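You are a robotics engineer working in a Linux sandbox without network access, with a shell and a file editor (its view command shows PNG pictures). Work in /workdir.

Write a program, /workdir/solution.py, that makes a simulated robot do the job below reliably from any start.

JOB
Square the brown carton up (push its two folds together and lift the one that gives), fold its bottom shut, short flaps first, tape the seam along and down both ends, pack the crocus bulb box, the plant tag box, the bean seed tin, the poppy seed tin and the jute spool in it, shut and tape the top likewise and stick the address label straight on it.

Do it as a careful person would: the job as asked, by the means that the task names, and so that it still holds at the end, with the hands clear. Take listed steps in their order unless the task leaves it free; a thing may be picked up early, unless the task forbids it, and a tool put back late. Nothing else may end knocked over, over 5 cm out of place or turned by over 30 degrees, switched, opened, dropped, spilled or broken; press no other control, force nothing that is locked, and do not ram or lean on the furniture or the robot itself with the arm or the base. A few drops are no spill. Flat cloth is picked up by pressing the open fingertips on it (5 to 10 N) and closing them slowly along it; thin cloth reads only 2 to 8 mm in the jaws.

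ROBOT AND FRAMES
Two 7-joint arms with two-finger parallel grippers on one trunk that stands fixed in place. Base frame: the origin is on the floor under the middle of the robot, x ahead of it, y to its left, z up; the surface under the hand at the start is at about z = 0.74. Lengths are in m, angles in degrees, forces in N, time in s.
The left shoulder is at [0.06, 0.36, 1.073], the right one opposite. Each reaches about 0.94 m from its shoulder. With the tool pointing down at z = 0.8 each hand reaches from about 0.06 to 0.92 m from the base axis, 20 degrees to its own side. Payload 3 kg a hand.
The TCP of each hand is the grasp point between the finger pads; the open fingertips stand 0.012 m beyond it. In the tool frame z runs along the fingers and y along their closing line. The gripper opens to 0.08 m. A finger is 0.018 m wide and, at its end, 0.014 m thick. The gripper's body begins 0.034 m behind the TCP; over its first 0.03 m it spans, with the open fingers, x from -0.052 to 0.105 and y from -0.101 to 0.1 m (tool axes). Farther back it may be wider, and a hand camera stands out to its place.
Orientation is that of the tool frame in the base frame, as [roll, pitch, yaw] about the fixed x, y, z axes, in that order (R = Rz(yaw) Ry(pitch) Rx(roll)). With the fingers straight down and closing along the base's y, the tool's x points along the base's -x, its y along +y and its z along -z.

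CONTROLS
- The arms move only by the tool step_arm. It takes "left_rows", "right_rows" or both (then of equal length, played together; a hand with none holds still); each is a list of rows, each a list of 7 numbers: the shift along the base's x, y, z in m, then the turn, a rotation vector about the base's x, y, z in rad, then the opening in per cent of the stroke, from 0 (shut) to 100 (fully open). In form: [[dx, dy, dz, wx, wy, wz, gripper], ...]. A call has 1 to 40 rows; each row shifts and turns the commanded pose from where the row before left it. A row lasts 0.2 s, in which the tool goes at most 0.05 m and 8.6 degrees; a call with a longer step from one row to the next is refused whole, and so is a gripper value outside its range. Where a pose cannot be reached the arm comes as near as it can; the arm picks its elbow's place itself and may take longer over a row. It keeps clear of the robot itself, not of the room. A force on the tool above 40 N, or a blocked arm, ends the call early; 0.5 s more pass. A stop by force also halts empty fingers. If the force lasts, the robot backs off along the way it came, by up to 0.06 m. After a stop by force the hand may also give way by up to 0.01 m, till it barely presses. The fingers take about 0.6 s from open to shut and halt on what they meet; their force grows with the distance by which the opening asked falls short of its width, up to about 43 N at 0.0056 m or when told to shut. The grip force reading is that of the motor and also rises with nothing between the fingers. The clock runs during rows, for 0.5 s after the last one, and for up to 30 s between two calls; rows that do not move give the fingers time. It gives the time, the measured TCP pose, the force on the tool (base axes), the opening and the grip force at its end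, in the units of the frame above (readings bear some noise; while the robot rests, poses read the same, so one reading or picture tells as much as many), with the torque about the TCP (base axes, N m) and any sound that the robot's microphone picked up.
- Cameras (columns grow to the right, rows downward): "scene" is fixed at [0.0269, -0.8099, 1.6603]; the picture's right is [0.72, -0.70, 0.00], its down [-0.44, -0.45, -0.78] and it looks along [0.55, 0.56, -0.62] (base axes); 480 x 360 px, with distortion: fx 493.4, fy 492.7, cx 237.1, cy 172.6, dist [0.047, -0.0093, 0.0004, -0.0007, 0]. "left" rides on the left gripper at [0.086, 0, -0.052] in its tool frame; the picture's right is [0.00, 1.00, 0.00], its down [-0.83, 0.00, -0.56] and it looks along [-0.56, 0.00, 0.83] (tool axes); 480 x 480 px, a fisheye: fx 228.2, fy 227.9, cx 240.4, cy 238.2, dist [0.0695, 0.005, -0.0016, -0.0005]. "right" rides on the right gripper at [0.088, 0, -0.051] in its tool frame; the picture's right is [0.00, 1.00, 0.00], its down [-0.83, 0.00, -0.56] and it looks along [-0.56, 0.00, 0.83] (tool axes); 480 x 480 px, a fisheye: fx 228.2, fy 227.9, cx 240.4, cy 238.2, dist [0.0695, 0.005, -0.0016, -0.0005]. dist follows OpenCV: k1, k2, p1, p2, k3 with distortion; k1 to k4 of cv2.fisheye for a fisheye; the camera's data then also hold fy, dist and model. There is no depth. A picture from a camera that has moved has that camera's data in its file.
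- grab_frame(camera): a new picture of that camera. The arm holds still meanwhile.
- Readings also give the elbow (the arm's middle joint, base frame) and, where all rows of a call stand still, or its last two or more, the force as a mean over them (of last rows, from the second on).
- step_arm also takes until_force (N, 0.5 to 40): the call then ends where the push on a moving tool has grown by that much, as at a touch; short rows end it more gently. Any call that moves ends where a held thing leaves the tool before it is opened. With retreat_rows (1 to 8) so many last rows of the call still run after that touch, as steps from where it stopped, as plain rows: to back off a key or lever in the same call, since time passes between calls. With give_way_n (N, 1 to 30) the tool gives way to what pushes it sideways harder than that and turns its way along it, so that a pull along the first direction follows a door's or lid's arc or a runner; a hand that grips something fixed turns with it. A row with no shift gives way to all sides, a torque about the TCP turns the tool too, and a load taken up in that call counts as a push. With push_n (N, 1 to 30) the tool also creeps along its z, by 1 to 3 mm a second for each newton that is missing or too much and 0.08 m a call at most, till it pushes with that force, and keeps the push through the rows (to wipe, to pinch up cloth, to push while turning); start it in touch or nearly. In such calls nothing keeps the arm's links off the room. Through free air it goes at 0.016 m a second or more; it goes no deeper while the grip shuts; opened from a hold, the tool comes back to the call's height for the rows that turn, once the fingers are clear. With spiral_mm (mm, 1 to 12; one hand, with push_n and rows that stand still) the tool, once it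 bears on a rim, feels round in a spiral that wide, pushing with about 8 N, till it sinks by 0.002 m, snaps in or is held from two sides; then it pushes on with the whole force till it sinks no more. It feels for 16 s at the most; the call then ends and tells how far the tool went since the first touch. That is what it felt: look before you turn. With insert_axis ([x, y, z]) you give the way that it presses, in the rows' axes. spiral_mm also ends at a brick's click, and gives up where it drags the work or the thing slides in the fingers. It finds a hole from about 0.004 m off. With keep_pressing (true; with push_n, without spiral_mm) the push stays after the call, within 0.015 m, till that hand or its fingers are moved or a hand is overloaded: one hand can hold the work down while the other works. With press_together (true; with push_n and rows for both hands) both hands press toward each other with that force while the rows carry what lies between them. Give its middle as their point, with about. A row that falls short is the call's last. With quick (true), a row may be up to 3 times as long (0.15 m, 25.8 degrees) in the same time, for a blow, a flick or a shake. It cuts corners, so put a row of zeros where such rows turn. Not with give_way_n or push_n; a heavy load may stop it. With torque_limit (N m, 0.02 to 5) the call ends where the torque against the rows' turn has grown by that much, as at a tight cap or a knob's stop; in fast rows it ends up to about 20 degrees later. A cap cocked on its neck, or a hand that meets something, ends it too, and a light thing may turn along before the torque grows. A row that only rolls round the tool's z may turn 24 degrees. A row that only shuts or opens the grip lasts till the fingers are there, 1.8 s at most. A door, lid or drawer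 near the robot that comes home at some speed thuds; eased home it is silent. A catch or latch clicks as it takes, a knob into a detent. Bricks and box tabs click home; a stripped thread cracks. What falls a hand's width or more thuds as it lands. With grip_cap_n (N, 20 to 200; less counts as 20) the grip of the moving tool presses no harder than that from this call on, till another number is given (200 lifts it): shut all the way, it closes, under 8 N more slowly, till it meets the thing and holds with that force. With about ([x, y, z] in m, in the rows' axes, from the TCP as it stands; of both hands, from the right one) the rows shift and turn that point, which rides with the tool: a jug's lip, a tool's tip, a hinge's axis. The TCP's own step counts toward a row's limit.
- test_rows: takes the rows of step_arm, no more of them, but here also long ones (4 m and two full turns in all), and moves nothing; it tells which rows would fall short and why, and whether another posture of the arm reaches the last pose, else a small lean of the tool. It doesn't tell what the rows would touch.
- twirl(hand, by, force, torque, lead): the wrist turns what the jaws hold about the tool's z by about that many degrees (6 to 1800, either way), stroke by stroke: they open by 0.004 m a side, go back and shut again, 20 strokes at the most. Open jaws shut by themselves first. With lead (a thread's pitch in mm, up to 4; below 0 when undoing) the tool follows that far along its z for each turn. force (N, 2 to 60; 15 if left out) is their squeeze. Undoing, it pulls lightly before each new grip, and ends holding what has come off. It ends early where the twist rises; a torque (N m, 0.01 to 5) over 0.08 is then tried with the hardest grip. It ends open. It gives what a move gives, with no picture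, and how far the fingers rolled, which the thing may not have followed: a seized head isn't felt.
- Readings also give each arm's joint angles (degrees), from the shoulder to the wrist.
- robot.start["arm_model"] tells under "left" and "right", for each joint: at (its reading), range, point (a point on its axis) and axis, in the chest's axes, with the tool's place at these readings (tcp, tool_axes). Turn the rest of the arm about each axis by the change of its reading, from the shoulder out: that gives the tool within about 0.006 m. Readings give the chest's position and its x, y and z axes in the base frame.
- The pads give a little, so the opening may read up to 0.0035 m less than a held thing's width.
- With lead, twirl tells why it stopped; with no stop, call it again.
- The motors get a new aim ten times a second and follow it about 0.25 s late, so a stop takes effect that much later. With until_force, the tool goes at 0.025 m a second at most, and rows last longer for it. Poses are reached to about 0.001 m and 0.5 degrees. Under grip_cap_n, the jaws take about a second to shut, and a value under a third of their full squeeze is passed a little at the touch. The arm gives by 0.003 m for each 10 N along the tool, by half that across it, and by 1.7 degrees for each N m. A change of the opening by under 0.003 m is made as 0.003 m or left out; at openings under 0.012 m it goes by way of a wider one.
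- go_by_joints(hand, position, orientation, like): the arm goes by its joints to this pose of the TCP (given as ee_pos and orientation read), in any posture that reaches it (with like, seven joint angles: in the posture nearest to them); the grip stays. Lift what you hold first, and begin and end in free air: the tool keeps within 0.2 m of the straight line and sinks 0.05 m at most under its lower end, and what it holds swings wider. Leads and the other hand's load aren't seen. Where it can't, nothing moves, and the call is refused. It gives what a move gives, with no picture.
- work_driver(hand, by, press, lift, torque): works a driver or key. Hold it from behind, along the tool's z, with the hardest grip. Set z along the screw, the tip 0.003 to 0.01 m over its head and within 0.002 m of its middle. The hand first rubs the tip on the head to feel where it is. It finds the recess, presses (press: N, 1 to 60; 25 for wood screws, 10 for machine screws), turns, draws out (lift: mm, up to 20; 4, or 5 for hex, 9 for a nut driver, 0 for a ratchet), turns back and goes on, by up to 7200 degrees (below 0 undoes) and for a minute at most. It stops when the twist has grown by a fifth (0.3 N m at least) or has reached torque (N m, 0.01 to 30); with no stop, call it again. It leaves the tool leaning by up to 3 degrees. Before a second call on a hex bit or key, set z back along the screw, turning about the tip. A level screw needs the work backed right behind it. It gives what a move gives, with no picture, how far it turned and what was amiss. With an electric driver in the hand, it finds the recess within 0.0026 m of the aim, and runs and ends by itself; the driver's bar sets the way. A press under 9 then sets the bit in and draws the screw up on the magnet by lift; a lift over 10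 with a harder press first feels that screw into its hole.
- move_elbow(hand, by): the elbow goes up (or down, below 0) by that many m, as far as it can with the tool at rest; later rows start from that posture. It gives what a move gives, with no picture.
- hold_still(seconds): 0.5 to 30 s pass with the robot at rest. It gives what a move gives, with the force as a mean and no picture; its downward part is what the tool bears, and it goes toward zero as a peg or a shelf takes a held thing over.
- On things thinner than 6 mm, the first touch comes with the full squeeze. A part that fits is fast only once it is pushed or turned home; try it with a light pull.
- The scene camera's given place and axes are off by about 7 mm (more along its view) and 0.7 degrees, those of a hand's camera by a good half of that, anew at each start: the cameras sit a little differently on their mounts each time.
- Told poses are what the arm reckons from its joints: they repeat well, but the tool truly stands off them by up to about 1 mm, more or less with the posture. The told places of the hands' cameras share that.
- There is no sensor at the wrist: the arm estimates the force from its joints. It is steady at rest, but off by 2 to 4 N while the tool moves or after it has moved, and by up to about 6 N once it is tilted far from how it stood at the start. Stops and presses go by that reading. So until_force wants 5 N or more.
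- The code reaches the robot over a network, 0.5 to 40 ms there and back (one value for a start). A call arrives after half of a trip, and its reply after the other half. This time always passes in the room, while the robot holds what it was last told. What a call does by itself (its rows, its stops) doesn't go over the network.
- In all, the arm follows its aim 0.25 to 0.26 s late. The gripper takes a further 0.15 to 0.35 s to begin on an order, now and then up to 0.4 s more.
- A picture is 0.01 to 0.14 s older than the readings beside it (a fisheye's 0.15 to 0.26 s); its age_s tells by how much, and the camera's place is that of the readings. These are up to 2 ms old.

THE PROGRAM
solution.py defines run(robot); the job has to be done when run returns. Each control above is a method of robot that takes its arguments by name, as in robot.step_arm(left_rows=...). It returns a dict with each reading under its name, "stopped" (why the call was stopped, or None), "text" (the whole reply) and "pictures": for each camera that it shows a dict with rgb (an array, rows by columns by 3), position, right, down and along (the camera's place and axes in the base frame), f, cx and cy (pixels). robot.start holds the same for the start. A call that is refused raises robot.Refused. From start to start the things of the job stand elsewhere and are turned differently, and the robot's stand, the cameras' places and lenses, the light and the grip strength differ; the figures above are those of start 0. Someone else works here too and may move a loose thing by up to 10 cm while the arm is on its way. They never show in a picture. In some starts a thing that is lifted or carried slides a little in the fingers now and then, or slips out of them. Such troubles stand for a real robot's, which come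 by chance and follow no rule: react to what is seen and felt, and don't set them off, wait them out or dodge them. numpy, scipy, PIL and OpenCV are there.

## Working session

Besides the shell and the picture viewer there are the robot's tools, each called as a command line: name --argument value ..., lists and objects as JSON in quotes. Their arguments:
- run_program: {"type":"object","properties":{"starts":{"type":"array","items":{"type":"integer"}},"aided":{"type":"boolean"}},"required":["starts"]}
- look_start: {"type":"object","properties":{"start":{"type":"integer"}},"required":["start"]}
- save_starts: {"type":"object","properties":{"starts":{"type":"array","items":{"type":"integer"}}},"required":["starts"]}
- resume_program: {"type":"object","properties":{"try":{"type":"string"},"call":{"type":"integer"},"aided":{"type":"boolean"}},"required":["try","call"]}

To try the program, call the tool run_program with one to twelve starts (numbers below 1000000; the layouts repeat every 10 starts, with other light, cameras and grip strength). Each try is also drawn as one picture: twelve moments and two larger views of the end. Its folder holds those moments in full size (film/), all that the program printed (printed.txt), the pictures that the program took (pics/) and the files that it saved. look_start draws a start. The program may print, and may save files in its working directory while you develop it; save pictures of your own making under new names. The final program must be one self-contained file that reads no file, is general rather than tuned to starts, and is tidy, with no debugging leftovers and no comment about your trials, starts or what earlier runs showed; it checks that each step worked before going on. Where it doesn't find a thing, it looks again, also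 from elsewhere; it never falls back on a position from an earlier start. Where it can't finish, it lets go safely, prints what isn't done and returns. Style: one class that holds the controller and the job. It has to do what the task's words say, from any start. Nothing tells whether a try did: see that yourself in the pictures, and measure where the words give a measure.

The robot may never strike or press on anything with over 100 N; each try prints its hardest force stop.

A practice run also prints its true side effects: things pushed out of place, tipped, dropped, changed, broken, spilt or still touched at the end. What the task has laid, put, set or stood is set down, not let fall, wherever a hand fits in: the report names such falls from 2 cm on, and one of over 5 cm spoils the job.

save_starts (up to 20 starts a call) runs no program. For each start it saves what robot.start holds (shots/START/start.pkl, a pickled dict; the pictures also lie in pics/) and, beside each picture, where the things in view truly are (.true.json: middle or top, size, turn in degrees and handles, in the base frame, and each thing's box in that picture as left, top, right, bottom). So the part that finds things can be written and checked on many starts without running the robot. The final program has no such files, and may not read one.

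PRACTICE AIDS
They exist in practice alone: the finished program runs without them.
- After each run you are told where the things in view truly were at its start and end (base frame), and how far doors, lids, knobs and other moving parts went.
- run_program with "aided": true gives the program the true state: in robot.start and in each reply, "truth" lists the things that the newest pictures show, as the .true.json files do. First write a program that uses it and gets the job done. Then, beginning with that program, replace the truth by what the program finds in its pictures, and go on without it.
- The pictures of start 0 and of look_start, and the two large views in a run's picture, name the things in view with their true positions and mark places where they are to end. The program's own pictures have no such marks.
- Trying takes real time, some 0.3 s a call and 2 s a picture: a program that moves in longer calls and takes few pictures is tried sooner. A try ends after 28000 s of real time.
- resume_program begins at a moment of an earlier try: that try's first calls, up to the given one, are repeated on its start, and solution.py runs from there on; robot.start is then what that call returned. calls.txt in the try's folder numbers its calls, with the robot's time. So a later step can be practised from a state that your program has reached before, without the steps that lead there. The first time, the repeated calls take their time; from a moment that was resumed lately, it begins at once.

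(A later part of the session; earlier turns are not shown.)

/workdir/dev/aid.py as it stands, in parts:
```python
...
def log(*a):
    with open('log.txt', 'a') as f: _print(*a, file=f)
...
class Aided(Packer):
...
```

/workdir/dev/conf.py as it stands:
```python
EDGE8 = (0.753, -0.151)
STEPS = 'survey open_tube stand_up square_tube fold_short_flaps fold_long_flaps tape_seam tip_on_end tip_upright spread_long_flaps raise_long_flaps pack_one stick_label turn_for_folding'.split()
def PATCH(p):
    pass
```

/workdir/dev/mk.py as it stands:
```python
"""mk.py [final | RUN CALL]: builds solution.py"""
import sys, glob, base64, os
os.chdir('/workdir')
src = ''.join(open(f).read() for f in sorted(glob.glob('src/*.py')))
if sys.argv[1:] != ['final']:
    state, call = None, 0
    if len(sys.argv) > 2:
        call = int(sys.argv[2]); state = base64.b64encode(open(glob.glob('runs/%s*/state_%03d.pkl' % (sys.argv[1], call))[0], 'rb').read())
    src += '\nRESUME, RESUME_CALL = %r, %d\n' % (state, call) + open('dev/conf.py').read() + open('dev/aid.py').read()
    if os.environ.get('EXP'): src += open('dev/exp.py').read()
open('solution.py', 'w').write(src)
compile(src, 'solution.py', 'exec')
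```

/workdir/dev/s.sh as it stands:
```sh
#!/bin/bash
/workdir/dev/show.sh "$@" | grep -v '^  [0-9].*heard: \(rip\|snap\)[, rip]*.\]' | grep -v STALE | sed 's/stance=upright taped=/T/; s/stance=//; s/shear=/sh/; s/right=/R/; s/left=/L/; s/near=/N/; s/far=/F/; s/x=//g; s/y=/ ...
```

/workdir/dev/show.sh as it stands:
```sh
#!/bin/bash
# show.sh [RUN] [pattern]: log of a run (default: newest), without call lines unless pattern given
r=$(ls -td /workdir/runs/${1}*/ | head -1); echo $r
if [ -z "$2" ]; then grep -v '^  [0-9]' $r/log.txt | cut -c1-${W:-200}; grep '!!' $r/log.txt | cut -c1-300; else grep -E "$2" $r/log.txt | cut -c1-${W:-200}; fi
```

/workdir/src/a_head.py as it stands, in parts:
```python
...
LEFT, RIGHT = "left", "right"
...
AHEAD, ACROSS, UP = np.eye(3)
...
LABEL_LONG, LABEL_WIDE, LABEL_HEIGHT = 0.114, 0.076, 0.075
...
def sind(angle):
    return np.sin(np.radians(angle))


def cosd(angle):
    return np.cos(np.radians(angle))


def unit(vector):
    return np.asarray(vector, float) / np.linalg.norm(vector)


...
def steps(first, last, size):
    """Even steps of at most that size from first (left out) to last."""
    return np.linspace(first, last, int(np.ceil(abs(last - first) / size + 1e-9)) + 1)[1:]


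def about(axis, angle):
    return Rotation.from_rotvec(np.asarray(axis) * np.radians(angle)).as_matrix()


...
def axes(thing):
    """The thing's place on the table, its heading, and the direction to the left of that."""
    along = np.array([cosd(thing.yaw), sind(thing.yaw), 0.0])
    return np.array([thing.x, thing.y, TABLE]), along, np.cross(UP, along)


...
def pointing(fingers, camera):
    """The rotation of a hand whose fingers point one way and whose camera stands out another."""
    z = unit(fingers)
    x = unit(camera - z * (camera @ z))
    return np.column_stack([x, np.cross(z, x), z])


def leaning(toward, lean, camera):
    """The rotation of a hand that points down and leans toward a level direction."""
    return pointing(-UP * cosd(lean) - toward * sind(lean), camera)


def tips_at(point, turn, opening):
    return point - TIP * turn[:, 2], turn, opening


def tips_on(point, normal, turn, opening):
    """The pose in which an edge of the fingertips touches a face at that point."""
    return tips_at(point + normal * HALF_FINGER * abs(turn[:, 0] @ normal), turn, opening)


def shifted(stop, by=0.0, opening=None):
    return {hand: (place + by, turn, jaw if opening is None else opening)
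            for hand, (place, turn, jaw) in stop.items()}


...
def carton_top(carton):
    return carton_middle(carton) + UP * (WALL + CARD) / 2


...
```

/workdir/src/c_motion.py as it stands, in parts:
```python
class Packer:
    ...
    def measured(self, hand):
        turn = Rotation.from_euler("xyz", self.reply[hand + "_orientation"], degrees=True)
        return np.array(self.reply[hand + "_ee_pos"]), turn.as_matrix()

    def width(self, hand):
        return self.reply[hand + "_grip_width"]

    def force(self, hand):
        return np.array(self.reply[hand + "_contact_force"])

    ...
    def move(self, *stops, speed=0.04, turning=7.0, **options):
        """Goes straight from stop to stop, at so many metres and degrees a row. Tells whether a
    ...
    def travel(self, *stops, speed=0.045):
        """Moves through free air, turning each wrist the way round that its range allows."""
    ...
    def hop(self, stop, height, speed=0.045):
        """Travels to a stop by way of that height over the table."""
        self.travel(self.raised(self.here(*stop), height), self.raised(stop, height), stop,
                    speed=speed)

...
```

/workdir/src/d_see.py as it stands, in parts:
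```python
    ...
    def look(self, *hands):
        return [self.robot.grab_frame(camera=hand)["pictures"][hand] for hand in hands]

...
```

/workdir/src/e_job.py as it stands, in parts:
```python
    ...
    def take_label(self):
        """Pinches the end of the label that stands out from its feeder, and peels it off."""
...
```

run_program --starts '[1]' --aided true

```text
start 1: the program ran to its end; ended at 858 s after 380 calls; force stops 0; side effects: none; picture: runs/070_start1/film.png
truly, at the start (base frame, m): brown carton middle [0.661, -0.138, 0.742], turned -93.0 degrees; crocus bulb box middle [0.569, 0.177, 0.76], turned 48.0 degrees; brown carton inside top [0.616, -0.136, 0.818], turned -93.0 degrees; plant tag box middle [0.695, 0.247, 0.752], turned 155.0 degrees; bean seed tin middle [0.57, 0.3, 0.756], turned 150.0 degrees; poppy seed tin middle [0.88, -0.035, 0.754], turned 147.0 degrees; jute spool middle [0.861, 0.175, 0.76], turned 18.0 degrees; address label middle [0.94, -0.28, 0.815], turned -90.0 degrees; brown carton back bottom flap middle [0.564, -0.284, 0.751], turned to 0.0 degrees (shut 90.0, open 0.0); brown carton back wall middle [0.653, -0.288, 0.751], turned to 178.0 degrees (shut 90.0, open 0.0); brown carton front bottom flap middle [0.572, -0.134, 0.742], turned to 0.0 degrees (shut 90.0, open 0.0); brown carton left bottom flap middle [0.577, -0.099, 0.748], turned to 0.0 degrees (shut 90.0, open 0.0); brown carton back top flap middle [0.742, -0.292, 0.751], turned to 0.0 degrees (shut 90.0, open 0.0); brown carton left wall middle [0.662, -0.103, 0.748], turned to 2.0 degrees (shut 90.0, open 0.0); brown carton front top flap middle [0.749, -0.143, 0.742], turned to 0.0 degrees (shut 90.0, open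 0.0); brown carton left top flap middle [0.747, -0.107, 0.748], turned to 0.0 degrees (shut 90.0, open 0.0)
truly, at the end (base frame, m): brown carton middle [0.624, -0.216, 0.792], turned 165.0 degrees; address label middle [0.667, -0.192, 0.845], turned 164.0 degrees; brown carton front top flap middle [0.633, -0.179, 0.843], turned to 90.3 degrees (shut 90.0, open 0.0); brown carton back top flap middle [0.65, -0.103, 0.843], turned to 90.3 degrees (shut 90.0, open 0.0); brown carton left top flap middle [0.713, -0.161, 0.839], turned to 90.0 degrees (shut 90.0, open 0.0); brown carton right top flap middle [0.571, -0.121, 0.839], turned to 90.0 degrees (shut 90.0, open 0.0); brown carton back wall middle [0.66, -0.066, 0.792], turned to 91.3 degrees (shut 90.0, open 0.0); brown carton left wall middle [0.75, -0.17, 0.792], turned to 88.7 degrees (shut 90.0, open 0.0); brown carton right wall middle [0.534, -0.112, 0.792], turned to 88.7 degrees (shut 90.0, open 0.0); green tape gun middle [0.735, -0.484, 0.769], turned 5.0 degrees; label feeder middle [0.966, -0.28, 0.777], turned -90.0 degrees
truly, parts that move: brown carton back bottom flap turns from 90 (shut) to 0 (open) degrees: 0 at the start, -61.7 to 90.4 on the way, 90 at the end; brown carton back wall turns from 90 (shut) to 0 (open) degrees: 178 at the start, 47.3 to 178 on the way, 91.3 at the end; brown carton front bottom flap turns from 90 (shut) to 0 (open) degrees: 0 at the start, -61.7 to 90.3 on the way, 90 at the end; brown carton left bottom flap turns from 90 (shut) to 0 (open) degrees: 0 at the start, 0 to 149.3 on the way, 89.7 at the end; brown carton back top flap turns from 90 (shut) to 0 (open) degrees: 0 at the start, -83.8 to 90.3 on the way, 90.3 at the end; brown carton left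 wall turns from 90 (shut) to 0 (open) degrees: 2 at the start, 2 to 132.7 on the way, 88.7 at the end; brown carton front top flap turns from 90 (shut) to 0 (open) degrees: 0 at the start, -75.9 to 90.3 on the way, 90.3 at the end; brown carton left top flap turns from 90 (shut) to 0 (open) degrees: 0 at the start, 0 to 146.2 on the way, 90 at the end
tape 2 7 2 1 48
croc left left 0
plan left left 0
bean left near 0
jute left right 1
popp right None 5
popp right far 1
tape 2 8 3 1 48
```

```bash
cd /workdir; dev/s.sh | tail -n +17 | head -90; W=200 dev/show.sh "" FEEL
```

```text
SEE 0.6397 -0.1409 -15.8 sh88.2 TFalse R-1.5 F88.9 L-1.6 N90.6 res 0.0015  off -0.3 -0.9 0.2
STEP fold_long_flaps call 80
SEE 0.6400 -0.1414 -15.5 sh87.8 TFalse R53.1 F88.9 L53.1 N90.5 res 0.0015  off 0.3 -0.5 0.3
STEP tape_seam call 89
SEE gun 0.6938 -0.5035 5.0 was 0.6938 -0.5035 5.0
  GUN in hand [[-43.8, 17.0, 0.3], [50.2, -0.0, 1.3]]
PRINT tape 2 7 2 1 48
  GUN in hand [[-43.4, 16.3, 0.6], [49.8, 0.5, 2.1]]
SEE 0.6418 -0.1415 -14.7 sh87.8 TFalse R90.3 F90.0 L90.3 N90.5 res 0.0012  off 1.8 -0.1 0.8
STEP tip_on_end call 137
SEE 0.6445 -0.1422 -17.0 sh92.2 on end taped=True R1.0 F0.0 L0.7 N0.2 res 0.0063  off -1.0 -2.2 -1.0
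STEP tip_upright call 150
SEE 0.6404 -0.1400 -17.4 sh92.2 TTrue R1.3 F0.0 L1.4 N0.2 res 0.0008  off 0.4 0.0 -1.4
STEP spread_long_flaps call 162
SEE 0.6380 -0.1411 -17.3 sh92.2 TTrue R-67.0 F0.0 L-65.0 N0.2 res 0.0009  off -2.4 -1.1 0.0
STEP pack_one call 169
SEE crocus bulb box 0.5690 0.1770 48.0 was 0.5690 0.1770 48.0
PRINT croc left left 0
SEE 0.6380 -0.1411 -17.3 sh92.2 TTrue R-67.0 F0.0 L-65.0 N0.2 res 0.0009  off 0.0 0.0 0.0
STEP pack_one call 183
SEE plant tag box 0.6950 0.2470 155.0 was 0.6950 0.2470 155.0
PRINT plan left left 0
SEE 0.6380 -0.1411 -17.3 sh92.2 TTrue R-67.0 F0.0 L-65.0 N0.2 res 0.0009  off 0.0 0.0 0.0
STEP pack_one call 197
SEE bean seed tin 0.5700 0.3000 150.0 was 0.5700 0.3000 150.0
PRINT bean left near 0
SEE 0.6380 -0.1414 -17.4 sh92.2 TTrue R-67.0 F0.0 L-65.0 N0.2 res 0.0010  off 0.0 -0.4 -0.1
STEP pack_one call 211
SEE jute spool 0.8610 0.1750 18.0 was 0.8610 0.1750 18.0
PRINT jute left right 1
SEE 0.6380 -0.1414 -17.4 sh92.2 TTrue R-67.0 F0.0 L-65.0 N0.2 res 0.0010  off 0.0 0.0 0.0
STEP pack_one call 225
SEE 0.6403 -0.2880 -17.5 sh92.1 TTrue R-66.9 F0.5 L-64.9 N1.1 res 0.0011  off 0.3 2.0 -1.5
STEP pack_one call 235
SEE poppy seed tin 0.8800 -0.0350 147.0 was 0.8800 -0.0350 147.0
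PRINT popp right None 5
SEE 0.6360 -0.2943 -17.5 sh92.1 TTrue R-66.8 F0.5 L-65.0 N1.1 res 0.0009  off -4.4 -6.3 -0.0
STEP pack_one call 249
SEE poppy seed tin 0.7450 0.0700 147.0 was 0.7450 0.0700 147.0
PRINT popp right far 1
SEE 0.6360 -0.2942 -17.6 sh92.1 TTrue R-67.0 F0.5 L-65.0 N1.1 res 0.0010  off 0.0 0.1 -0.1
STEP turn_for_folding call 263
SEE 0.6398 -0.1386 -40.5 sh92.1 TTrue R-66.9 F1.1 L-64.9 N1.5 res 0.0006  off -0.2 1.4 -1.5
STEP fold_short_flaps call 273
   laid [[8.9, -5.4, 8.2], [-7.2, 4.1, 8.4]]
SEE 0.6396 -0.1387 -40.6 sh92.1 TTrue R-66.9 F88.7 L-64.9 N85.3 res 0.0008  off -0.2 -0.2 -0.0
STEP raise_long_flaps call 283
SEE 0.6400 -0.1398 -15.4 sh92.1 TTrue R-12.0 F88.6 L-11.4 N85.2 res 0.0006  off 0.0 0.2 0.6
STEP fold_long_flaps call 299
SEE 0.6403 -0.1409 -15.1 sh91.3 TTrue R36.4 F88.7 L37.7 N87.2 res 0.0011  off 0.2 -1.1 0.3
STEP tape_seam call 308
SEE gun 0.6938 -0.5025 5.0 was 0.6938 -0.5035 5.0
  GUN in hand [[-44.2, 17.3, 2.5], [49.7, 0.3, 2.5]]
PRINT tape 2 8 3 1 48
  GUN in hand [[-44.0, 16.3, 2.3], [49.5, 0.4, 2.0]]
SEE 0.6414 -0.1411 -15.1 sh91.3 TTrue R90.3 F90.0 L90.3 N90.0 res 0.0009  off 1.1 -0.2 0.0
STEP stick_label call 353
SEE label 0.9400 -0.2800 0.0 was 0.9400 -0.2800 0.0
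SEE 0.6419 -0.1410 -15.0 sh91.3 TTrue R90.3 F90.0 L90.3 N90.0 res 0.0006  off 0.5 0.1 0.1
END 380
  335 roll:723 t768 r [376,-71,894] F[-4,0,-5] w22.2 j[-2,16,20,160,122,83,-63] !! ['heard: rip, rip, snap, rip']
  336 tape_seam:760 t771 r [427,-86,946] F[-1,0,-8] w22.2 j[-5,7,20,157,118,80,-29] !! ['heard: rip, rip, snap']
/workdir/runs/070_start1/
  0 FEEL  [125.8   0.2 -60.1] give [ 7.3 -0.1] F [ 6.  -6.3] tq -1.06 FL [-0.2 15.2] []
  0 FEEL  [123.7   0.4   0.5] give [5.9 0.5] F [ 4.9 -3.4] tq -0.83 FL [-0.6 15.3] ['heard: rip, rip']
  0 FEEL  [116.    0.7   9.8] give [5.3 2.8] F [ 6.5 -2.4] tq -1.03 FL [-0.9 15.9] ['heard: rip']
  0 FEEL  [43.9  3.7 12.9] give [2.6 4.9] F [3.8 2.4] tq -0.48 FL [ 0.1 15.2] ['heard: rip']
  0 FEEL  [-105.6    1.1    9.2] give [2.6 4.2] F [ 2.6 -0.3] tq -0.59 FL [-5.3 17.2] ['heard: rip, rip, rip, rip']
  0 FEEL  [-127.     1.7   -7.2] give [1.3 0.8] F [ 1.5 -5. ] tq 0.14 FL [-5.  17.3] []
  0 FEEL  [-124.     1.3   -9. ] give [-0.7 -1. ] F [-1.  -6.4] tq 0.41 FL [-4.8 17.7] []
  0 FEEL  [-121.8    1.5   -9.2] give [-2.  -1.2] F [-4.9 -5.6] tq 0.70 FL [-0.6 15.6] ['heard: rip']
  0 FEEL  [-119.5    2.1  -10.5] give [-3.2 -2.5] F [-5.9 -5.3] tq 0.87 FL [ 1.4 15.4] []
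  0 FEEL  [-118.     2.   -10.9] give [-4.  -2.9] F [-7.5 -5.8] tq 0.86 FL [ 1.8 15.7] []
  0 FEEL  [-117.     2.3  -11.6] give [-4.5 -3.6] F [-8.3 -5.3] tq 0.82 FL [ 2.  15.7] []
  0 FEEL  [-115.5    1.8  -59.5] give [-3.  -1.5] F [-5.3 -2.7] tq 0.65 FL [ 1.7 15.7] ['heard: rip, rip']
  0 FEEL  [-116.4    1.8  -58.4] give [-0.9 -0.4] F [-2.  -6.9] tq 0.41 FL [ 1.3 16. ] ['heard: snap']
  0 FEEL  [126.1  -1.2 -60.5] give [ 7.6 -0.5] F [ 8.1 -5.1] tq -1.03 FL [-1.2 15.4] ['heard: rip']
  0 FEEL  [123.2  -1.3   0.3] give [5.1 0.3] F [ 7.  -4.9] tq -1.00 FL [-1.3 15.3] ['heard: snap, rip, rip']
  0 FEEL  [115.2  -2.    9.3] give [4.1 2.3] F [ 5.7 -2.6] tq -0.85 FL [-1.7 15.6] ['heard: rip']
  0 FEEL  [43.6 -0.2 12.1] give [2.  4.1] F [4.2 5. ] tq -0.62 FL [-1.  15.3] ['heard: rip']
  0 FEEL  [-105.9   -2.     8.4] give [2.  3.4] F [ 3.3 -1.4] tq -0.70 FL [-4.4 16.7] ['heard: rip, rip, rip, rip, rip']
  0 FEEL  [-128.6   -0.4   -8.9] give [-0.7 -0.9] F [ 1.8 -6.2] tq 0.07 FL [-4.8 17.2] []
  0 FEEL  [-123.8   -0.6   -8.6] give [-1.  -0.6] F [ 1.6 -6.7] tq 0.05 FL [-5.  17.3] []
  0 FEEL  [-122.8   -0.8  -10.7] give [-3.5 -2.7] F [-3.  -6.6] tq 0.43 FL [ 0.4 15.8] ['heard: rip']
  0 FEEL  [-122.    -0.5  -10.3] give [-4.7 -2.3] F [-5.5 -5.6] tq 0.55 FL [ 0.1 16.9] []
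  0 FEEL  [-121.4   -0.1  -60.3] give [-4.  -2.3] F [-3.8 -4.8] tq 0.65 FL [ 0.6 16.1] ['heard: rip, rip, snap, rip']
  0 FEEL  [-120.4    0.1  -58.2] give [-0.  -0.2] F [-0.7 -8.1] tq 0.29 FL [ 0.4 16.4] ['heard: rip, rip, snap']
```

View /workdir/runs/070_start1/film.png

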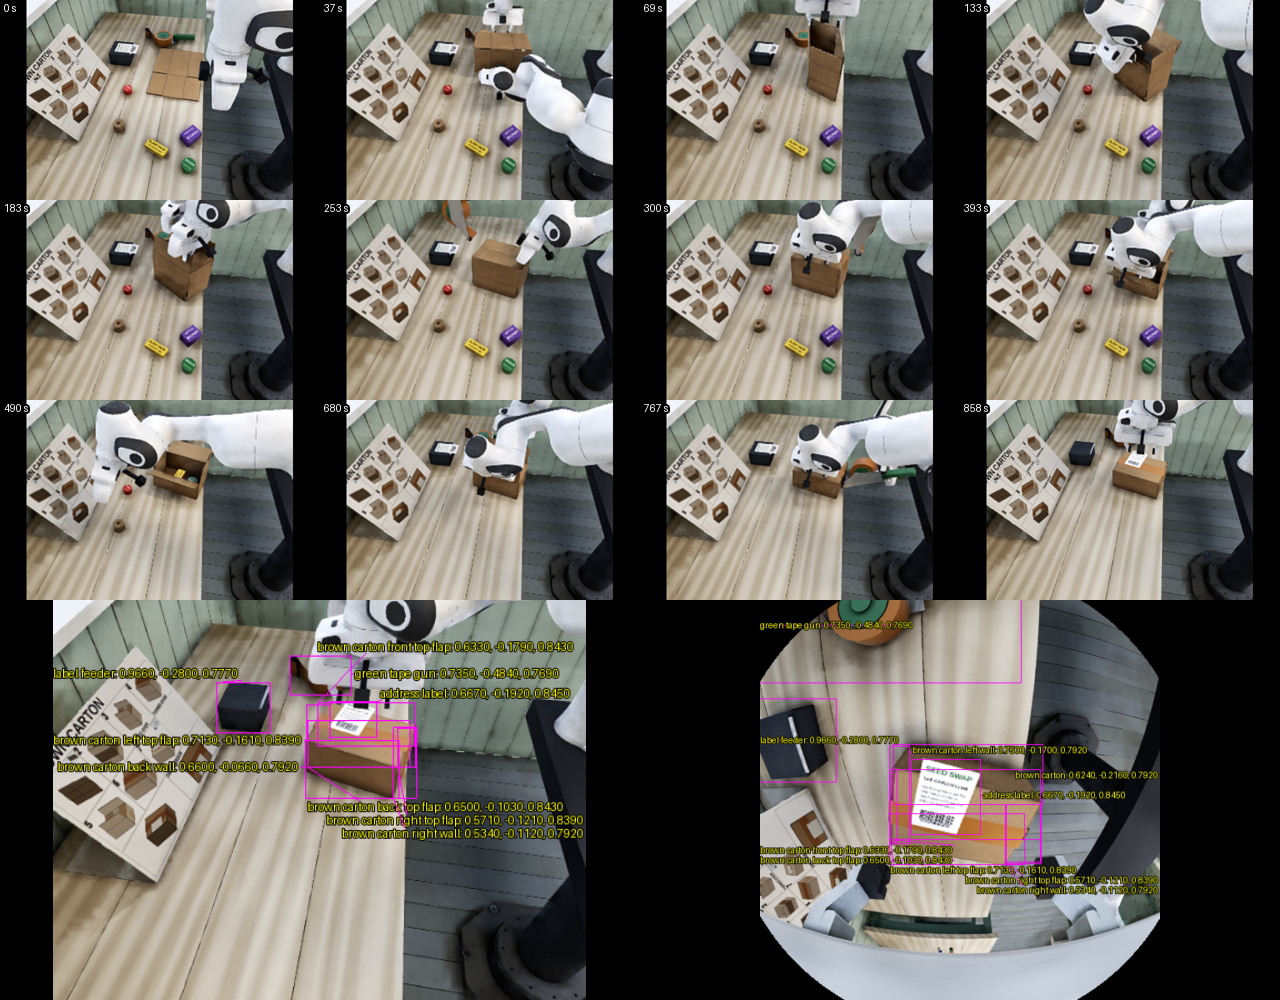

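```bash
cd /workdir && ls -l --time-style=full-iso runs/069_start0/calls.txt runs/069_start1/calls.txt runs/068_start6/calls.txt runs/070_start1/calls.txt runs/070_start1/state_000.pkl runs/070_start1/state_353.pkl | cut -c30-; ls runs/070_start1/pics | wc -l; W=260 dev/show.sh "" '^  (35[4-9]|3[67][0-9]) '
```

```text
2 1970-01-01 00:00:00.000000000 +0000 runs/068_start6/calls.txt
6 1970-01-01 00:00:00.000000000 +0000 runs/069_start0/calls.txt
6 1970-01-01 00:00:00.000000000 +0000 runs/069_start1/calls.txt
4 1970-01-01 00:00:00.000000000 +0000 runs/070_start1/calls.txt
4 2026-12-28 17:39:54.776704944 +0000 runs/070_start1/state_000.pkl
4 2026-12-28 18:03:25.097551912 +0000 runs/070_start1/state_353.pkl
156
/workdir/runs/070_start1/
  354 take_label:993 t804 l [640,219,1061] F[2,0,0] w80.0 j[9,9,5,109,-1,62,14] | r [823,-281,975] F[0,-2,1] w80.0 j[-6,34,13,96,-23,22,-68] 
  356 take_label:995 t806 r [854,-280,822] F[0,-2,0] w25.4 j[25,64,-30,89,-19,-24,-44] 
  357 take_label:996 t808 r [889,-280,822] F[0,0,1] w25.4 j[19,67,-25,77,-23,-18,-45] 
  358 take_label:997 t809 r [888,-280,828] F[-5,0,0] w11.7 j[19,66,-25,79,-23,-18,-45] 
  359 take_label:998 t810 r [890,-280,838] F[1,0,2] w0.4 j[19,65,-25,79,-24,-18,-45] 
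  360 take_label:999 t812 r [899,-280,881] F[0,-2,-2] w0.4 j[15,59,-20,79,-28,-13,-46] 
  361 take_label:1000 t814 r [900,-280,962] F[0,-2,-1] w0.4 j[6,48,-5,82,-33,0,-53] 
  362 stick_label:1014 t817 r [626,-138,990] F[1,-2,0] w0.4 j[94,26,-75,133,-41,6,-6] 
  363 stick_label:1015 t819 r [627,-138,931] F[2,-1,0] w0.4 j[87,37,-68,132,-39,-2,-2] 
  364 stick_label:1016 t823 r [595,-128,872] F[-3,-1,14] w0.4 j[91,48,-67,136,-35,-10,5] 
  365 hold_aside:705 t827 l [706,-92,881] F[0,1,0] w72.2 j[14,58,26,66,0,54,-77] 
  366 hold_aside:706 t829 l [706,-91,859] F[-3,2,14] w72.2 j[15,60,26,66,0,52,-78] 
  367 stick_label:1018 t830 r [595,-129,872] F[0,0,0] w10.1 j[90,47,-67,136,-36,-8,4] 
  368 stick_label:1019 t834 r [546,-115,909] F[0,-1,-1] w10.1 j[105,40,-76,143,-36,-3,4] 
  369 let_go_aside:709 t836 l [707,-92,880] F[1,1,0] w72.2 j[14,58,26,66,0,54,-77] 
  370 let_go_aside:710 t840 l [641,221,1061] F[1,-2,-1] w80.0 j[7,9,6,109,-1,62,14] 
  371 stick_label:1023 t845 r [678,-151,877] F[-1,-2,0] w32.4 j[43,35,-27,103,21,47,20] 
  372 stick_label:1024 t846 r [678,-151,858] F[-5,-1,13] w32.4 j[43,37,-26,103,22,45,20] 
  373 stick_label:1023 t848 r [641,-141,877] F[0,-1,0] w32.4 j[48,30,-29,111,21,44,22] 
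  374 stick_label:1024 t850 r [641,-141,858] F[-4,0,13] w32.4 j[47,33,-27,111,22,42,22] 
  375 stick_label:1023 t852 r [604,-132,878] F[0,-1,-1] w32.4 j[52,26,-30,118,20,41,24] 
  376 stick_label:1024 t853 r [605,-132,857] F[-4,-3,12] w32.4 j[51,28,-28,118,22,39,23] 
  377 see_carton:441 t854 l [641,221,1061] F[3,1,0] w80.0 j[7,9,6,109,-1,62,14] | r [604,-132,884] F[2,-2,-1] w32.4 j[52,25,-30,118,19,41,25] 
  378 see_carton:444 t858 l [642,-22,1021] F[1,1,0] w80.0 j[16,30,22,85,-12,67,-50] | r [641,-262,1020] F[1,0,-1] w79.6 j[30,11,-22,114,5,57,-84] 
```

```bash
cd /workdir && for r in 069_start0 069_start1; do ls -l --time-style=full-iso runs/$r/state_*.pkl | awk '{print $7,$9}' | sed -n '1p;5p;$p'; done; ls runs/070_start1/film runs/070_start1/pics | tail -24; python3 dev/vis.py 070 3 0.9 '[-4:]'[1:-1] 2>/dev/null || python3 dev/vis.py 070 2 1 -4:
```

```text
16:39:18.268842026 runs/069_start0/state_000.pkl
16:44:06.496134117 runs/069_start0/state_056.pkl
17:01:08.827484191 runs/069_start0/state_359.pkl
16:39:18.279538746 runs/069_start1/state_000.pkl
16:44:04.661136976 runs/069_start1/state_054.pkl
17:25:36.853646600 runs/069_start1/state_649.pkl
354_right.json
354_right.png
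361_scene.json
361_scene.png
362_right.json
362_right.png
363_left.json
363_left.png
383_scene.json
383_scene.png
384_right.json
384_right.png
385_left.json
385_left.png
396_left.json
396_left.png
397_right.json
397_right.png
399_right.json
399_right.png
424_left.json
424_left.png
425_right.json
425_right.png
/workdir/runs/070_start1 ['397_right', '399_right', '424_left', '425_right']
```

View /workdir/v/m.png

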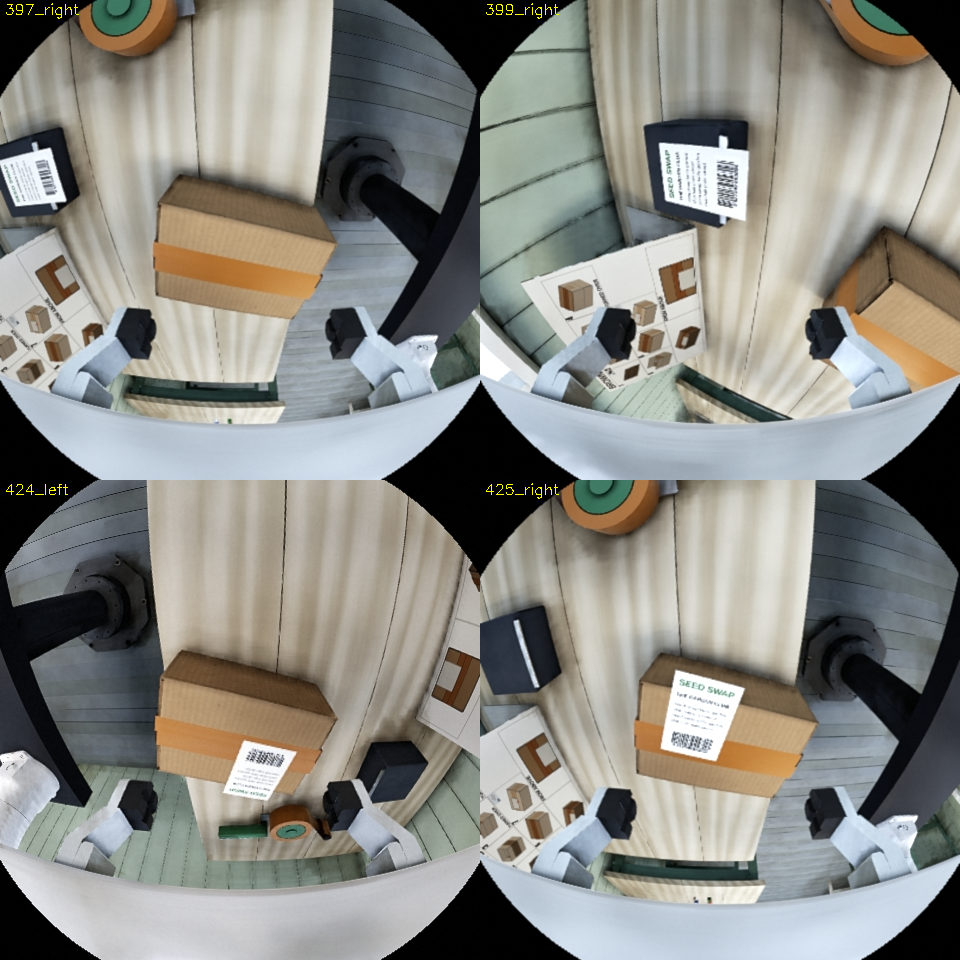

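```bash
cd /workdir
cat > dev/exp.py <<'EOF'

def snap(s, tag, cams=('scene', 'right', 'left')):
    s.robot.fresh = {}
    for c in cams: s.robot.grab_frame(camera=c)
    e = s.robot.fresh.get('address label')
    p, R = s.measured(RIGHT)
    log('LABEL', tag, e and (np.round((np.array(e['centre']) - p) @ R * 1000).tolist(), e['yaw'], e['tilt']), 'w %.4f' % s.width(RIGHT))
def exp(s):
    carton = s.carton
    _, along, left = axes(carton); top = carton_top(carton)
    s.hop({LEFT: (top - along * 0.17 + UP * 0.06, pointing(-UP, -along), 100), RIGHT: (top + along * 0.15 + UP * 0.08 - left * 0.03, pointing(-UP, -left + along * 1.5), 100)}, 0.25)
    s.look(LEFT, RIGHT)
    def laying(slope, lift=0.0, back=0.0, opening=0):
        point = (top + along * (LABEL_LONG / 2 - 0.005 - back) + UP * (0.001 + lift)
                 + 0.076 * (UP * sind(slope) - along * cosd(slope)) + 0.022 * unit(UP - along))
        return {RIGHT: tips_at(point, leaning(-along, 45, -left), opening)}
    s.take_label(); snap(s, 'taken', ('scene', 'right'))
    s.travel(laying(55, 0.06), speed=0.025); snap(s, 'over', ('scene', 'right'))
    s.move(laying(55), speed=0.01); snap(s, '55', ('scene', 'right'))
    s.move(*map(laying, steps(55, 0, 9)), laying(0, -0.002), speed=0.007); snap(s, 'down', ('scene', 'right'))
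Aided.work = exp
EOF
EXP=1 python3 dev/mk.py 070 353
```

```text
(no output)
```

resume_program --try "070_start1" --call 353 --aided true

```text
start 1: the program ran to its end; ended at 826 s after 22 calls; force stops 0; side effects: sp label is still touched; picture: runs/071_start1/film.png
truly, at the start (base frame, m): brown carton middle [0.661, -0.138, 0.742], turned -93.0 degrees; crocus bulb box middle [0.569, 0.177, 0.76], turned 48.0 degrees; brown carton inside top [0.616, -0.136, 0.818], turned -93.0 degrees; plant tag box middle [0.695, 0.247, 0.752], turned 155.0 degrees; bean seed tin middle [0.57, 0.3, 0.756], turned 150.0 degrees; poppy seed tin middle [0.88, -0.035, 0.754], turned 147.0 degrees; jute spool middle [0.861, 0.175, 0.76], turned 18.0 degrees; address label middle [0.94, -0.28, 0.815], turned -90.0 degrees; brown carton back bottom flap middle [0.564, -0.284, 0.751], turned to 0.0 degrees (shut 90.0, open 0.0); brown carton back wall middle [0.653, -0.288, 0.751], turned to 178.0 degrees (shut 90.0, open 0.0); brown carton front bottom flap middle [0.572, -0.134, 0.742], turned to 0.0 degrees (shut 90.0, open 0.0); brown carton left bottom flap middle [0.577, -0.099, 0.748], turned to 0.0 degrees (shut 90.0, open 0.0); brown carton back top flap middle [0.742, -0.292, 0.751], turned to 0.0 degrees (shut 90.0, open 0.0); brown carton left wall middle [0.662, -0.103, 0.748], turned to 2.0 degrees (shut 90.0, open 0.0); brown carton front top flap middle [0.749, -0.143, 0.742], turned to 0.0 degrees (shut 90.0, open 0.0); brown carton left top flap middle [0.747, -0.107, 0.748], turned to 0.0 degrees (shut 90.0, open 0.0)
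truly, at the end (base frame, m): brown carton middle [0.623, -0.216, 0.792], turned 165.0 degrees; address label middle [0.643, -0.14, 0.858], turned -105.0 degrees; brown carton right top flap middle [0.571, -0.121, 0.839], turned to 90.0 degrees (shut 90.0, open 0.0); brown carton back top flap middle [0.65, -0.103, 0.843], turned to 90.3 degrees (shut 90.0, open 0.0); brown carton front top flap middle [0.633, -0.179, 0.843], turned to 90.3 degrees (shut 90.0, open 0.0); brown carton right wall middle [0.534, -0.112, 0.792], turned to 88.7 degrees (shut 90.0, open 0.0); brown carton back wall middle [0.66, -0.066, 0.792], turned to 91.3 degrees (shut 90.0, open 0.0); green tape gun middle [0.735, -0.484, 0.769], turned 5.0 degrees; label feeder middle [0.966, -0.28, 0.777], turned -90.0 degrees
truly, parts that move: brown carton back bottom flap turns from 90 (shut) to 0 (open) degrees: 0 at the start, -61.7 to 90.4 on the way, 90 at the end; brown carton back wall turns from 90 (shut) to 0 (open) degrees: 178 at the start, 47.3 to 178 on the way, 91.3 at the end; brown carton front bottom flap turns from 90 (shut) to 0 (open) degrees: 0 at the start, -61.7 to 90.3 on the way, 90 at the end; brown carton left bottom flap turns from 90 (shut) to 0 (open) degrees: 0 at the start, 0 to 149.3 on the way, 89.7 at the end; brown carton back top flap turns from 90 (shut) to 0 (open) degrees: 0 at the start, -83.8 to 90.3 on the way, 90.3 at the end; brown carton left wall turns from 90 (shut) to 0 (open) degrees: 2 at the start, 2 to 132.7 on the way, 88.7 at the end; brown carton front top flap turns from 90 (shut) to 0 (open) degrees: 0 at the start, -75.9 to 90.3 on the way, 90.3 at the end; brown carton left top flap turns from 90 (shut) to 0 (open) degrees: 0 at the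 start, 0 to 146.2 on the way, 90 at the end
```

```bash
cd /workdir; dev/s.sh | head -30; python3 dev/vis.py last 4 0.8; grep -n 'label' runs/070_start1/calls.txt | head -3; sed -n '350,356p' runs/070_start1/calls.txt | cut -c1-150
```

```text
/workdir/runs/071_start1/
SEE label 0.9400 -0.2800 0.0 was 0.9400 -0.2800 0.0
LABEL taken ([0.0, 9.0, 55.0], -90.0, 50) w 0.0004
LABEL over ([-0.0, 8.0, 54.0], -105.0, 54) w 0.0004
LABEL 55 ([0.0, 6.0, 55.0], -105.0, 52) w 0.0004
LABEL down ([-0.0, -26.0, 44.0], -105.0, 0) w 0.0004
END 375
/workdir/runs/071_start1 ['399_right', '401_left', '402_right', '404_right', '411_scene', '412_right', '414_scene', '415_right', '417_scene', '418_right', '420_scene', '421_right']
350 796.4 s step_arm
351 799.5 s step_arm
352 799.5 s grab_frame
353 799.5 s grab_frame
354 803.5 s step_arm
355 803.5 s grab_frame
356 806.0 s step_arm
```

View /workdir/v/m.png

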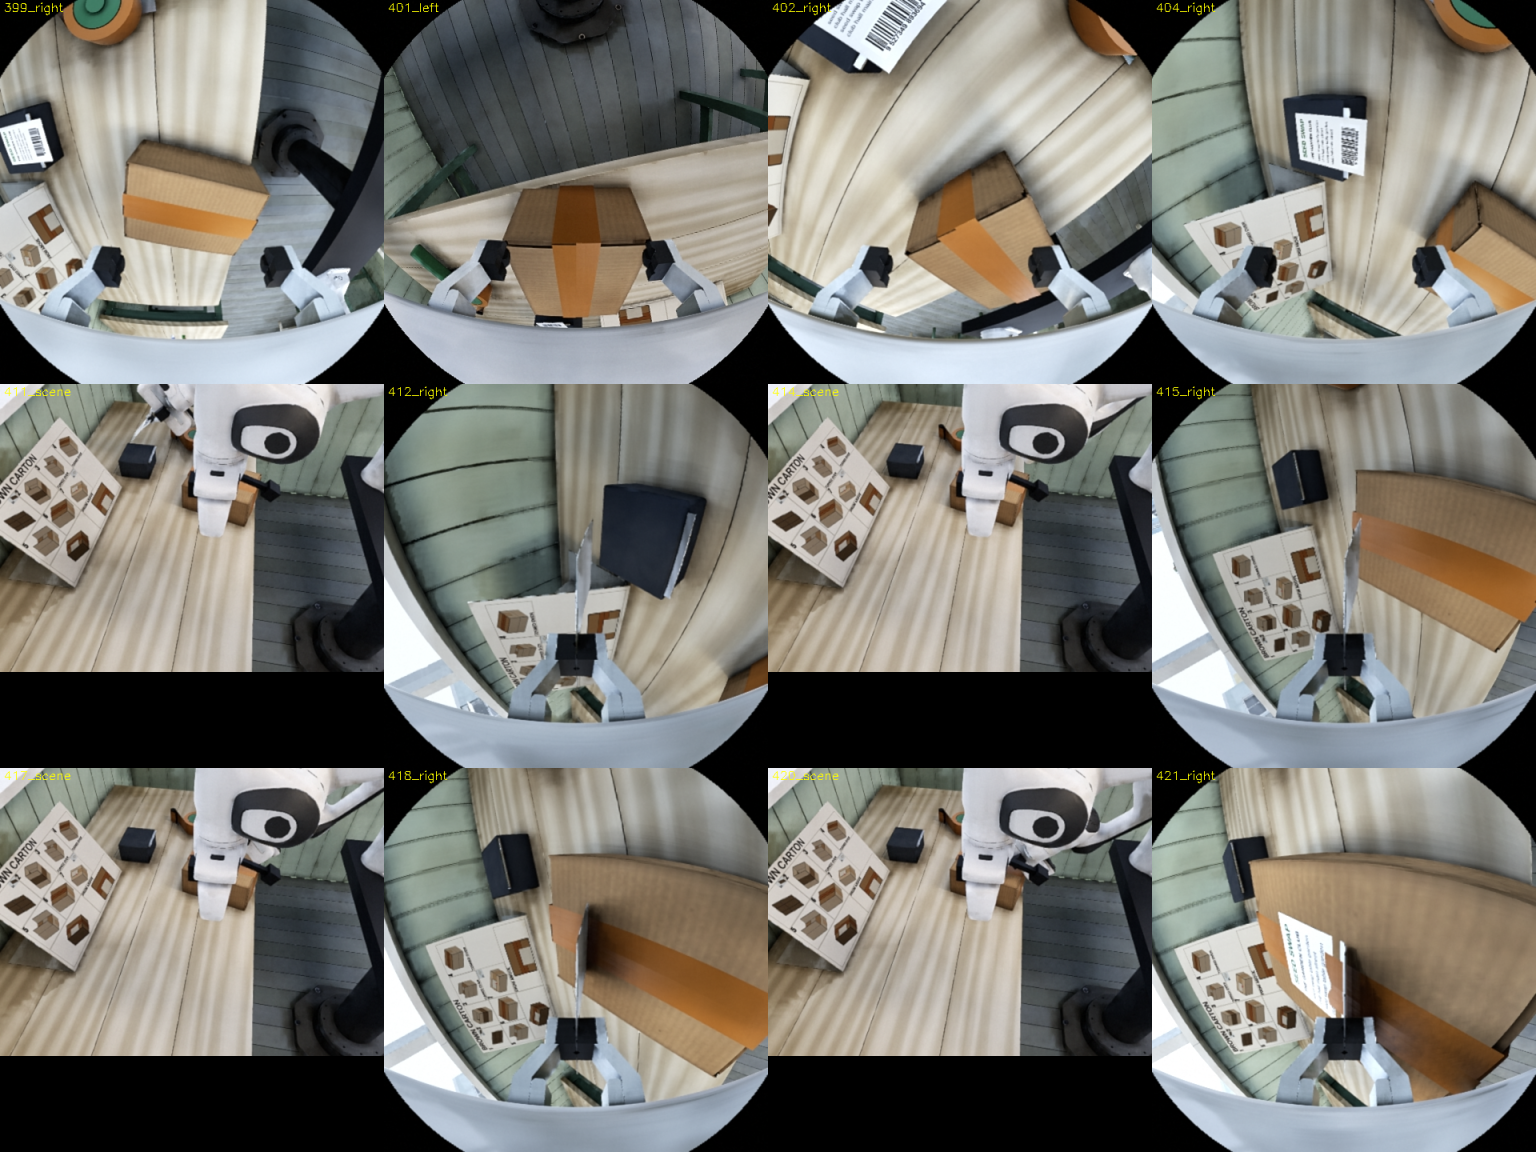

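```bash
cd /workdir; ls runs | tail -3; W=260 dev/show.sh 071 '^  3[5-7][0-9] '
```

```text
069_start1
070_start1
071_start1
/workdir/runs/071_start1/
  354 exp:1255 t803 l [477,-98,905] F[3,-1,1] w80.0 j[34,24,14,112,-8,45,38] | r [779,-210,924] F[0,-1,0] w80.0 j[-6,45,24,78,-19,62,-110] 
  357 take_label:993 t806 l [640,220,1061] F[2,0,1] w80.0 j[13,9,1,109,0,63,14] | r [822,-280,975] F[0,-1,0] w80.0 j[-6,34,14,96,-24,22,-68] 
  359 take_label:995 t809 r [854,-280,822] F[0,-2,1] w25.4 j[25,64,-31,89,-20,-24,-43] 
  360 take_label:996 t810 r [889,-281,822] F[0,-1,-2] w25.4 j[19,67,-25,77,-24,-17,-44] 
  361 take_label:997 t812 r [889,-280,829] F[0,-1,-1] w11.3 j[19,66,-25,78,-24,-17,-44] 
  362 take_label:998 t813 r [890,-281,836] F[4,-1,2] w0.4 j[19,65,-25,79,-24,-17,-44] 
  363 take_label:999 t815 r [899,-280,882] F[1,0,-2] w0.4 j[15,59,-20,79,-29,-12,-45] 
  364 take_label:1000 t817 r [900,-280,962] F[1,-1,-1] w0.4 j[5,48,-4,82,-33,0,-53] 
  367 exp:1262 t820 r [627,-138,990] F[1,-2,-1] w0.4 j[94,27,-75,133,-39,6,-9] 
  370 exp:1263 t822 r [626,-137,931] F[-1,-1,1] w0.4 j[88,36,-68,133,-36,-2,-4] 
  373 exp:1264 t826 r [595,-127,870] F[0,0,9] w0.4 j[91,48,-67,136,-32,-9,3] 
```

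```bash
cd /workdir && python3 - <<'EOF'
s=open('dev/exp.py').read()
i=s.index('def exp(s):')
s=s[:i]+'''def exp(s):
    carton = s.carton
    _, along, left = axes(carton); top = carton_top(carton)
    def laying(slope, lift=0.0, back=0.0, opening=0):
        point = (top + along * (LABEL_LONG / 2 - 0.005 - back) + UP * (0.001 + lift)
                 + 0.076 * (UP * sind(slope) - along * cosd(slope)) + 0.022 * unit(UP - along))
        return {RIGHT: tips_at(point, leaning(-along, 45, -left), opening)}
    s.take_label()
    s.travel(laying(55, 0.06), speed=0.025)
    s.move(laying(55), speed=0.01)
    s.move(*map(laying, steps(55, 0, 9)), speed=0.007); snap(s, 'down', ('right',))
    d = about(UP, -10) @ left
    pin = {LEFT: tips_on(top + along * 0.036 + left * 0.015 - UP * 0.006, UP, leaning(d, 42, d), 0)}
    s.travel(shifted(pin, left * 0.08 + UP * 0.08), shifted(pin, UP * 0.025))
    s.move(pin, speed=0.006); snap(s, 'pin', ('right', 'left'))
    s.move(laying(0, 0.003, 0, 12)); snap(s, 'open', ('right',))
    for b in (0.005, 0.01, 0.02, 0.03):
        s.move(laying(0, 0.003, b, 12), speed=0.004); log(b, s.force(RIGHT), s.force(LEFT))
    snap(s, 'back', ('right', 'left'))
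    s.move(laying(0, 0.04, 0.05, 12), speed=0.004); snap(s, 'up', ('right', 'left'))
Aided.work = exp
'''
open('dev/exp.py','w').write(s)
EOF
EXP=1 python3 dev/mk.py 070 353
```

```text
(no output)
```

resume_program --try "070_start1" --call 353 --aided true

```text
start 1: the program ran to its end; ended at 838 s after 27 calls; force stops 0; side effects: sp label is still touched; picture: runs/072_start1/film.png
truly, at the start (base frame, m): brown carton middle [0.661, -0.138, 0.742], turned -93.0 degrees; crocus bulb box middle [0.569, 0.177, 0.76], turned 48.0 degrees; brown carton inside top [0.616, -0.136, 0.818], turned -93.0 degrees; plant tag box middle [0.695, 0.247, 0.752], turned 155.0 degrees; bean seed tin middle [0.57, 0.3, 0.756], turned 150.0 degrees; poppy seed tin middle [0.88, -0.035, 0.754], turned 147.0 degrees; jute spool middle [0.861, 0.175, 0.76], turned 18.0 degrees; address label middle [0.94, -0.28, 0.815], turned -90.0 degrees; brown carton back bottom flap middle [0.564, -0.284, 0.751], turned to 0.0 degrees (shut 90.0, open 0.0); brown carton back wall middle [0.653, -0.288, 0.751], turned to 178.0 degrees (shut 90.0, open 0.0); brown carton front bottom flap middle [0.572, -0.134, 0.742], turned to 0.0 degrees (shut 90.0, open 0.0); brown carton left bottom flap middle [0.577, -0.099, 0.748], turned to 0.0 degrees (shut 90.0, open 0.0); brown carton back top flap middle [0.742, -0.292, 0.751], turned to 0.0 degrees (shut 90.0, open 0.0); brown carton left wall middle [0.662, -0.103, 0.748], turned to 2.0 degrees (shut 90.0, open 0.0); brown carton front top flap middle [0.749, -0.143, 0.742], turned to 0.0 degrees (shut 90.0, open 0.0); brown carton left top flap middle [0.747, -0.107, 0.748], turned to 0.0 degrees (shut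 90.0, open 0.0)
truly, at the end (base frame, m): brown carton middle [0.624, -0.216, 0.792], turned 165.0 degrees; address label middle [0.642, -0.139, 0.846], turned -105.0 degrees; brown carton back top flap middle [0.651, -0.103, 0.843], turned to 90.3 degrees (shut 90.0, open 0.0); brown carton front top flap middle [0.634, -0.179, 0.843], turned to 90.3 degrees (shut 90.0, open 0.0); brown carton right top flap middle [0.571, -0.121, 0.839], turned to 90.0 degrees (shut 90.0, open 0.0); brown carton back wall middle [0.661, -0.066, 0.792], turned to 91.3 degrees (shut 90.0, open 0.0); brown carton right wall middle [0.534, -0.112, 0.792], turned to 88.7 degrees (shut 90.0, open 0.0); brown carton right bottom flap middle [0.571, -0.121, 0.745], turned to 89.7 degrees (shut 90.0, open 0.0); label feeder middle [0.966, -0.28, 0.777], turned -90.0 degrees; green tape gun middle [0.735, -0.484, 0.769], turned 5.0 degrees; carton leaflet middle [1.099, 0.05, 0.873], turned -90.0 degrees
truly, parts that move: brown carton back bottom flap turns from 90 (shut) to 0 (open) degrees: 0 at the start, 0 to 0 on the way, 0 at the end; brown carton back wall turns from 90 (shut) to 0 (open) degrees: 178 at the start, 91.3 to 178 on the way, 91.3 at the end; brown carton front bottom flap turns from 90 (shut) to 0 (open) degrees: 0 at the start, 0 to 0 on the way, 0 at the end; brown carton left bottom flap turns from 90 (shut) to 0 (open) degrees: 0 at the start, 0 to 0 on the way, 0 at the end; brown carton back top flap turns from 90 (shut) to 0 (open) degrees: 0 at the start, 0 to 90.3 on the way, 90.3 at the end; brown carton left wall turns from 90 (shut) to 0 (open) degrees: 2 at the start, 2 to 88.7 on the way, 88.7 at the end; brown carton front top flap turns from 90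 (shut) to 0 (open) degrees: 0 at the start, 0 to 90.3 on the way, 90.3 at the end; brown carton left top flap turns from 90 (shut) to 0 (open) degrees: 0 at the start, 0 to 90 on the way, 90 at the end
```

```bash
cd /workdir; dev/s.sh | head -30; W=260 dev/show.sh "" '^  3[6-8][0-9] ' | head -12; python3 dev/vis.py last 4 0.8 -8:
```

```text
/workdir/runs/072_start1/
SEE label 0.9400 -0.2800 0.0 was 0.9400 -0.2800 0.0
LABEL down ([-1.0, -26.0, 46.0], -105.0, 0) w 0.0004
LABEL pin ([-1.0, -26.0, 46.0], -105.0, 0) w 0.0004
LABEL open ([-3.0, -24.0, 46.0], -105.0, 0) w 0.0101
0.005 [ 1.1 -0.1  0. ] [-0.8  3.6 11.3]
0.01 [ 2.3 -0.6  0.8] [-0.8  3.5 11. ]
0.02 [ 1.3 -0.6  0. ] [-0.7  3.4 11. ]
0.03 [-0.5 -1.7 -0.9] [-0.7  3.2 11.1]
LABEL back ([-2.0, -36.0, 73.0], -105.0, 0) w 0.0101
LABEL up ([-2.0, -24.0, 114.0], -105.0, 0) w 0.0101
END 380
/workdir/runs/072_start1/
  360 take_label:999 t812 r [899,-280,881] F[0,-2,-2] w0.4 j[15,59,-20,79,-28,-13,-46] 
  361 take_label:1000 t814 r [900,-281,962] F[0,-2,-1] w0.4 j[5,48,-4,82,-33,0,-53] 
  362 exp:1260 t817 r [627,-138,990] F[1,-2,0] w0.4 j[93,26,-74,132,-42,7,-6] 
  363 exp:1261 t819 r [627,-138,931] F[2,-2,0] w0.4 j[87,36,-68,132,-40,-2,-1] 
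  364 exp:1262 t822 r [596,-128,872] F[-1,-1,8] w0.4 j[90,48,-67,136,-36,-9,6] 
  366 exp:1265 t828 l [683,-130,880] F[2,0,1] w0.0 j[12,64,33,62,15,58,-96] 
  367 exp:1266 t829 l [684,-129,860] F[-1,4,11] w0.0 j[12,66,33,61,15,57,-97] 
  370 exp:1267 t831 r [596,-130,872] F[0,0,1] w10.1 j[90,47,-67,136,-36,-9,6] 
  372 exp:1269 t832 r [591,-128,872] F[1,0,0] w10.1 j[91,47,-68,136,-36,-9,6] 
  373 exp:1269 t832 r [586,-126,872] F[2,-1,1] w10.1 j[92,47,-68,137,-36,-9,6] 
  374 exp:1269 t834 r [577,-123,872] F[1,-1,0] w10.1 j[94,47,-69,138,-36,-8,6] 
/workdir/runs/072_start1 ['412_right', '415_right', '416_left', '418_right', '423_right', '424_left', '426_right', '427_left']
```

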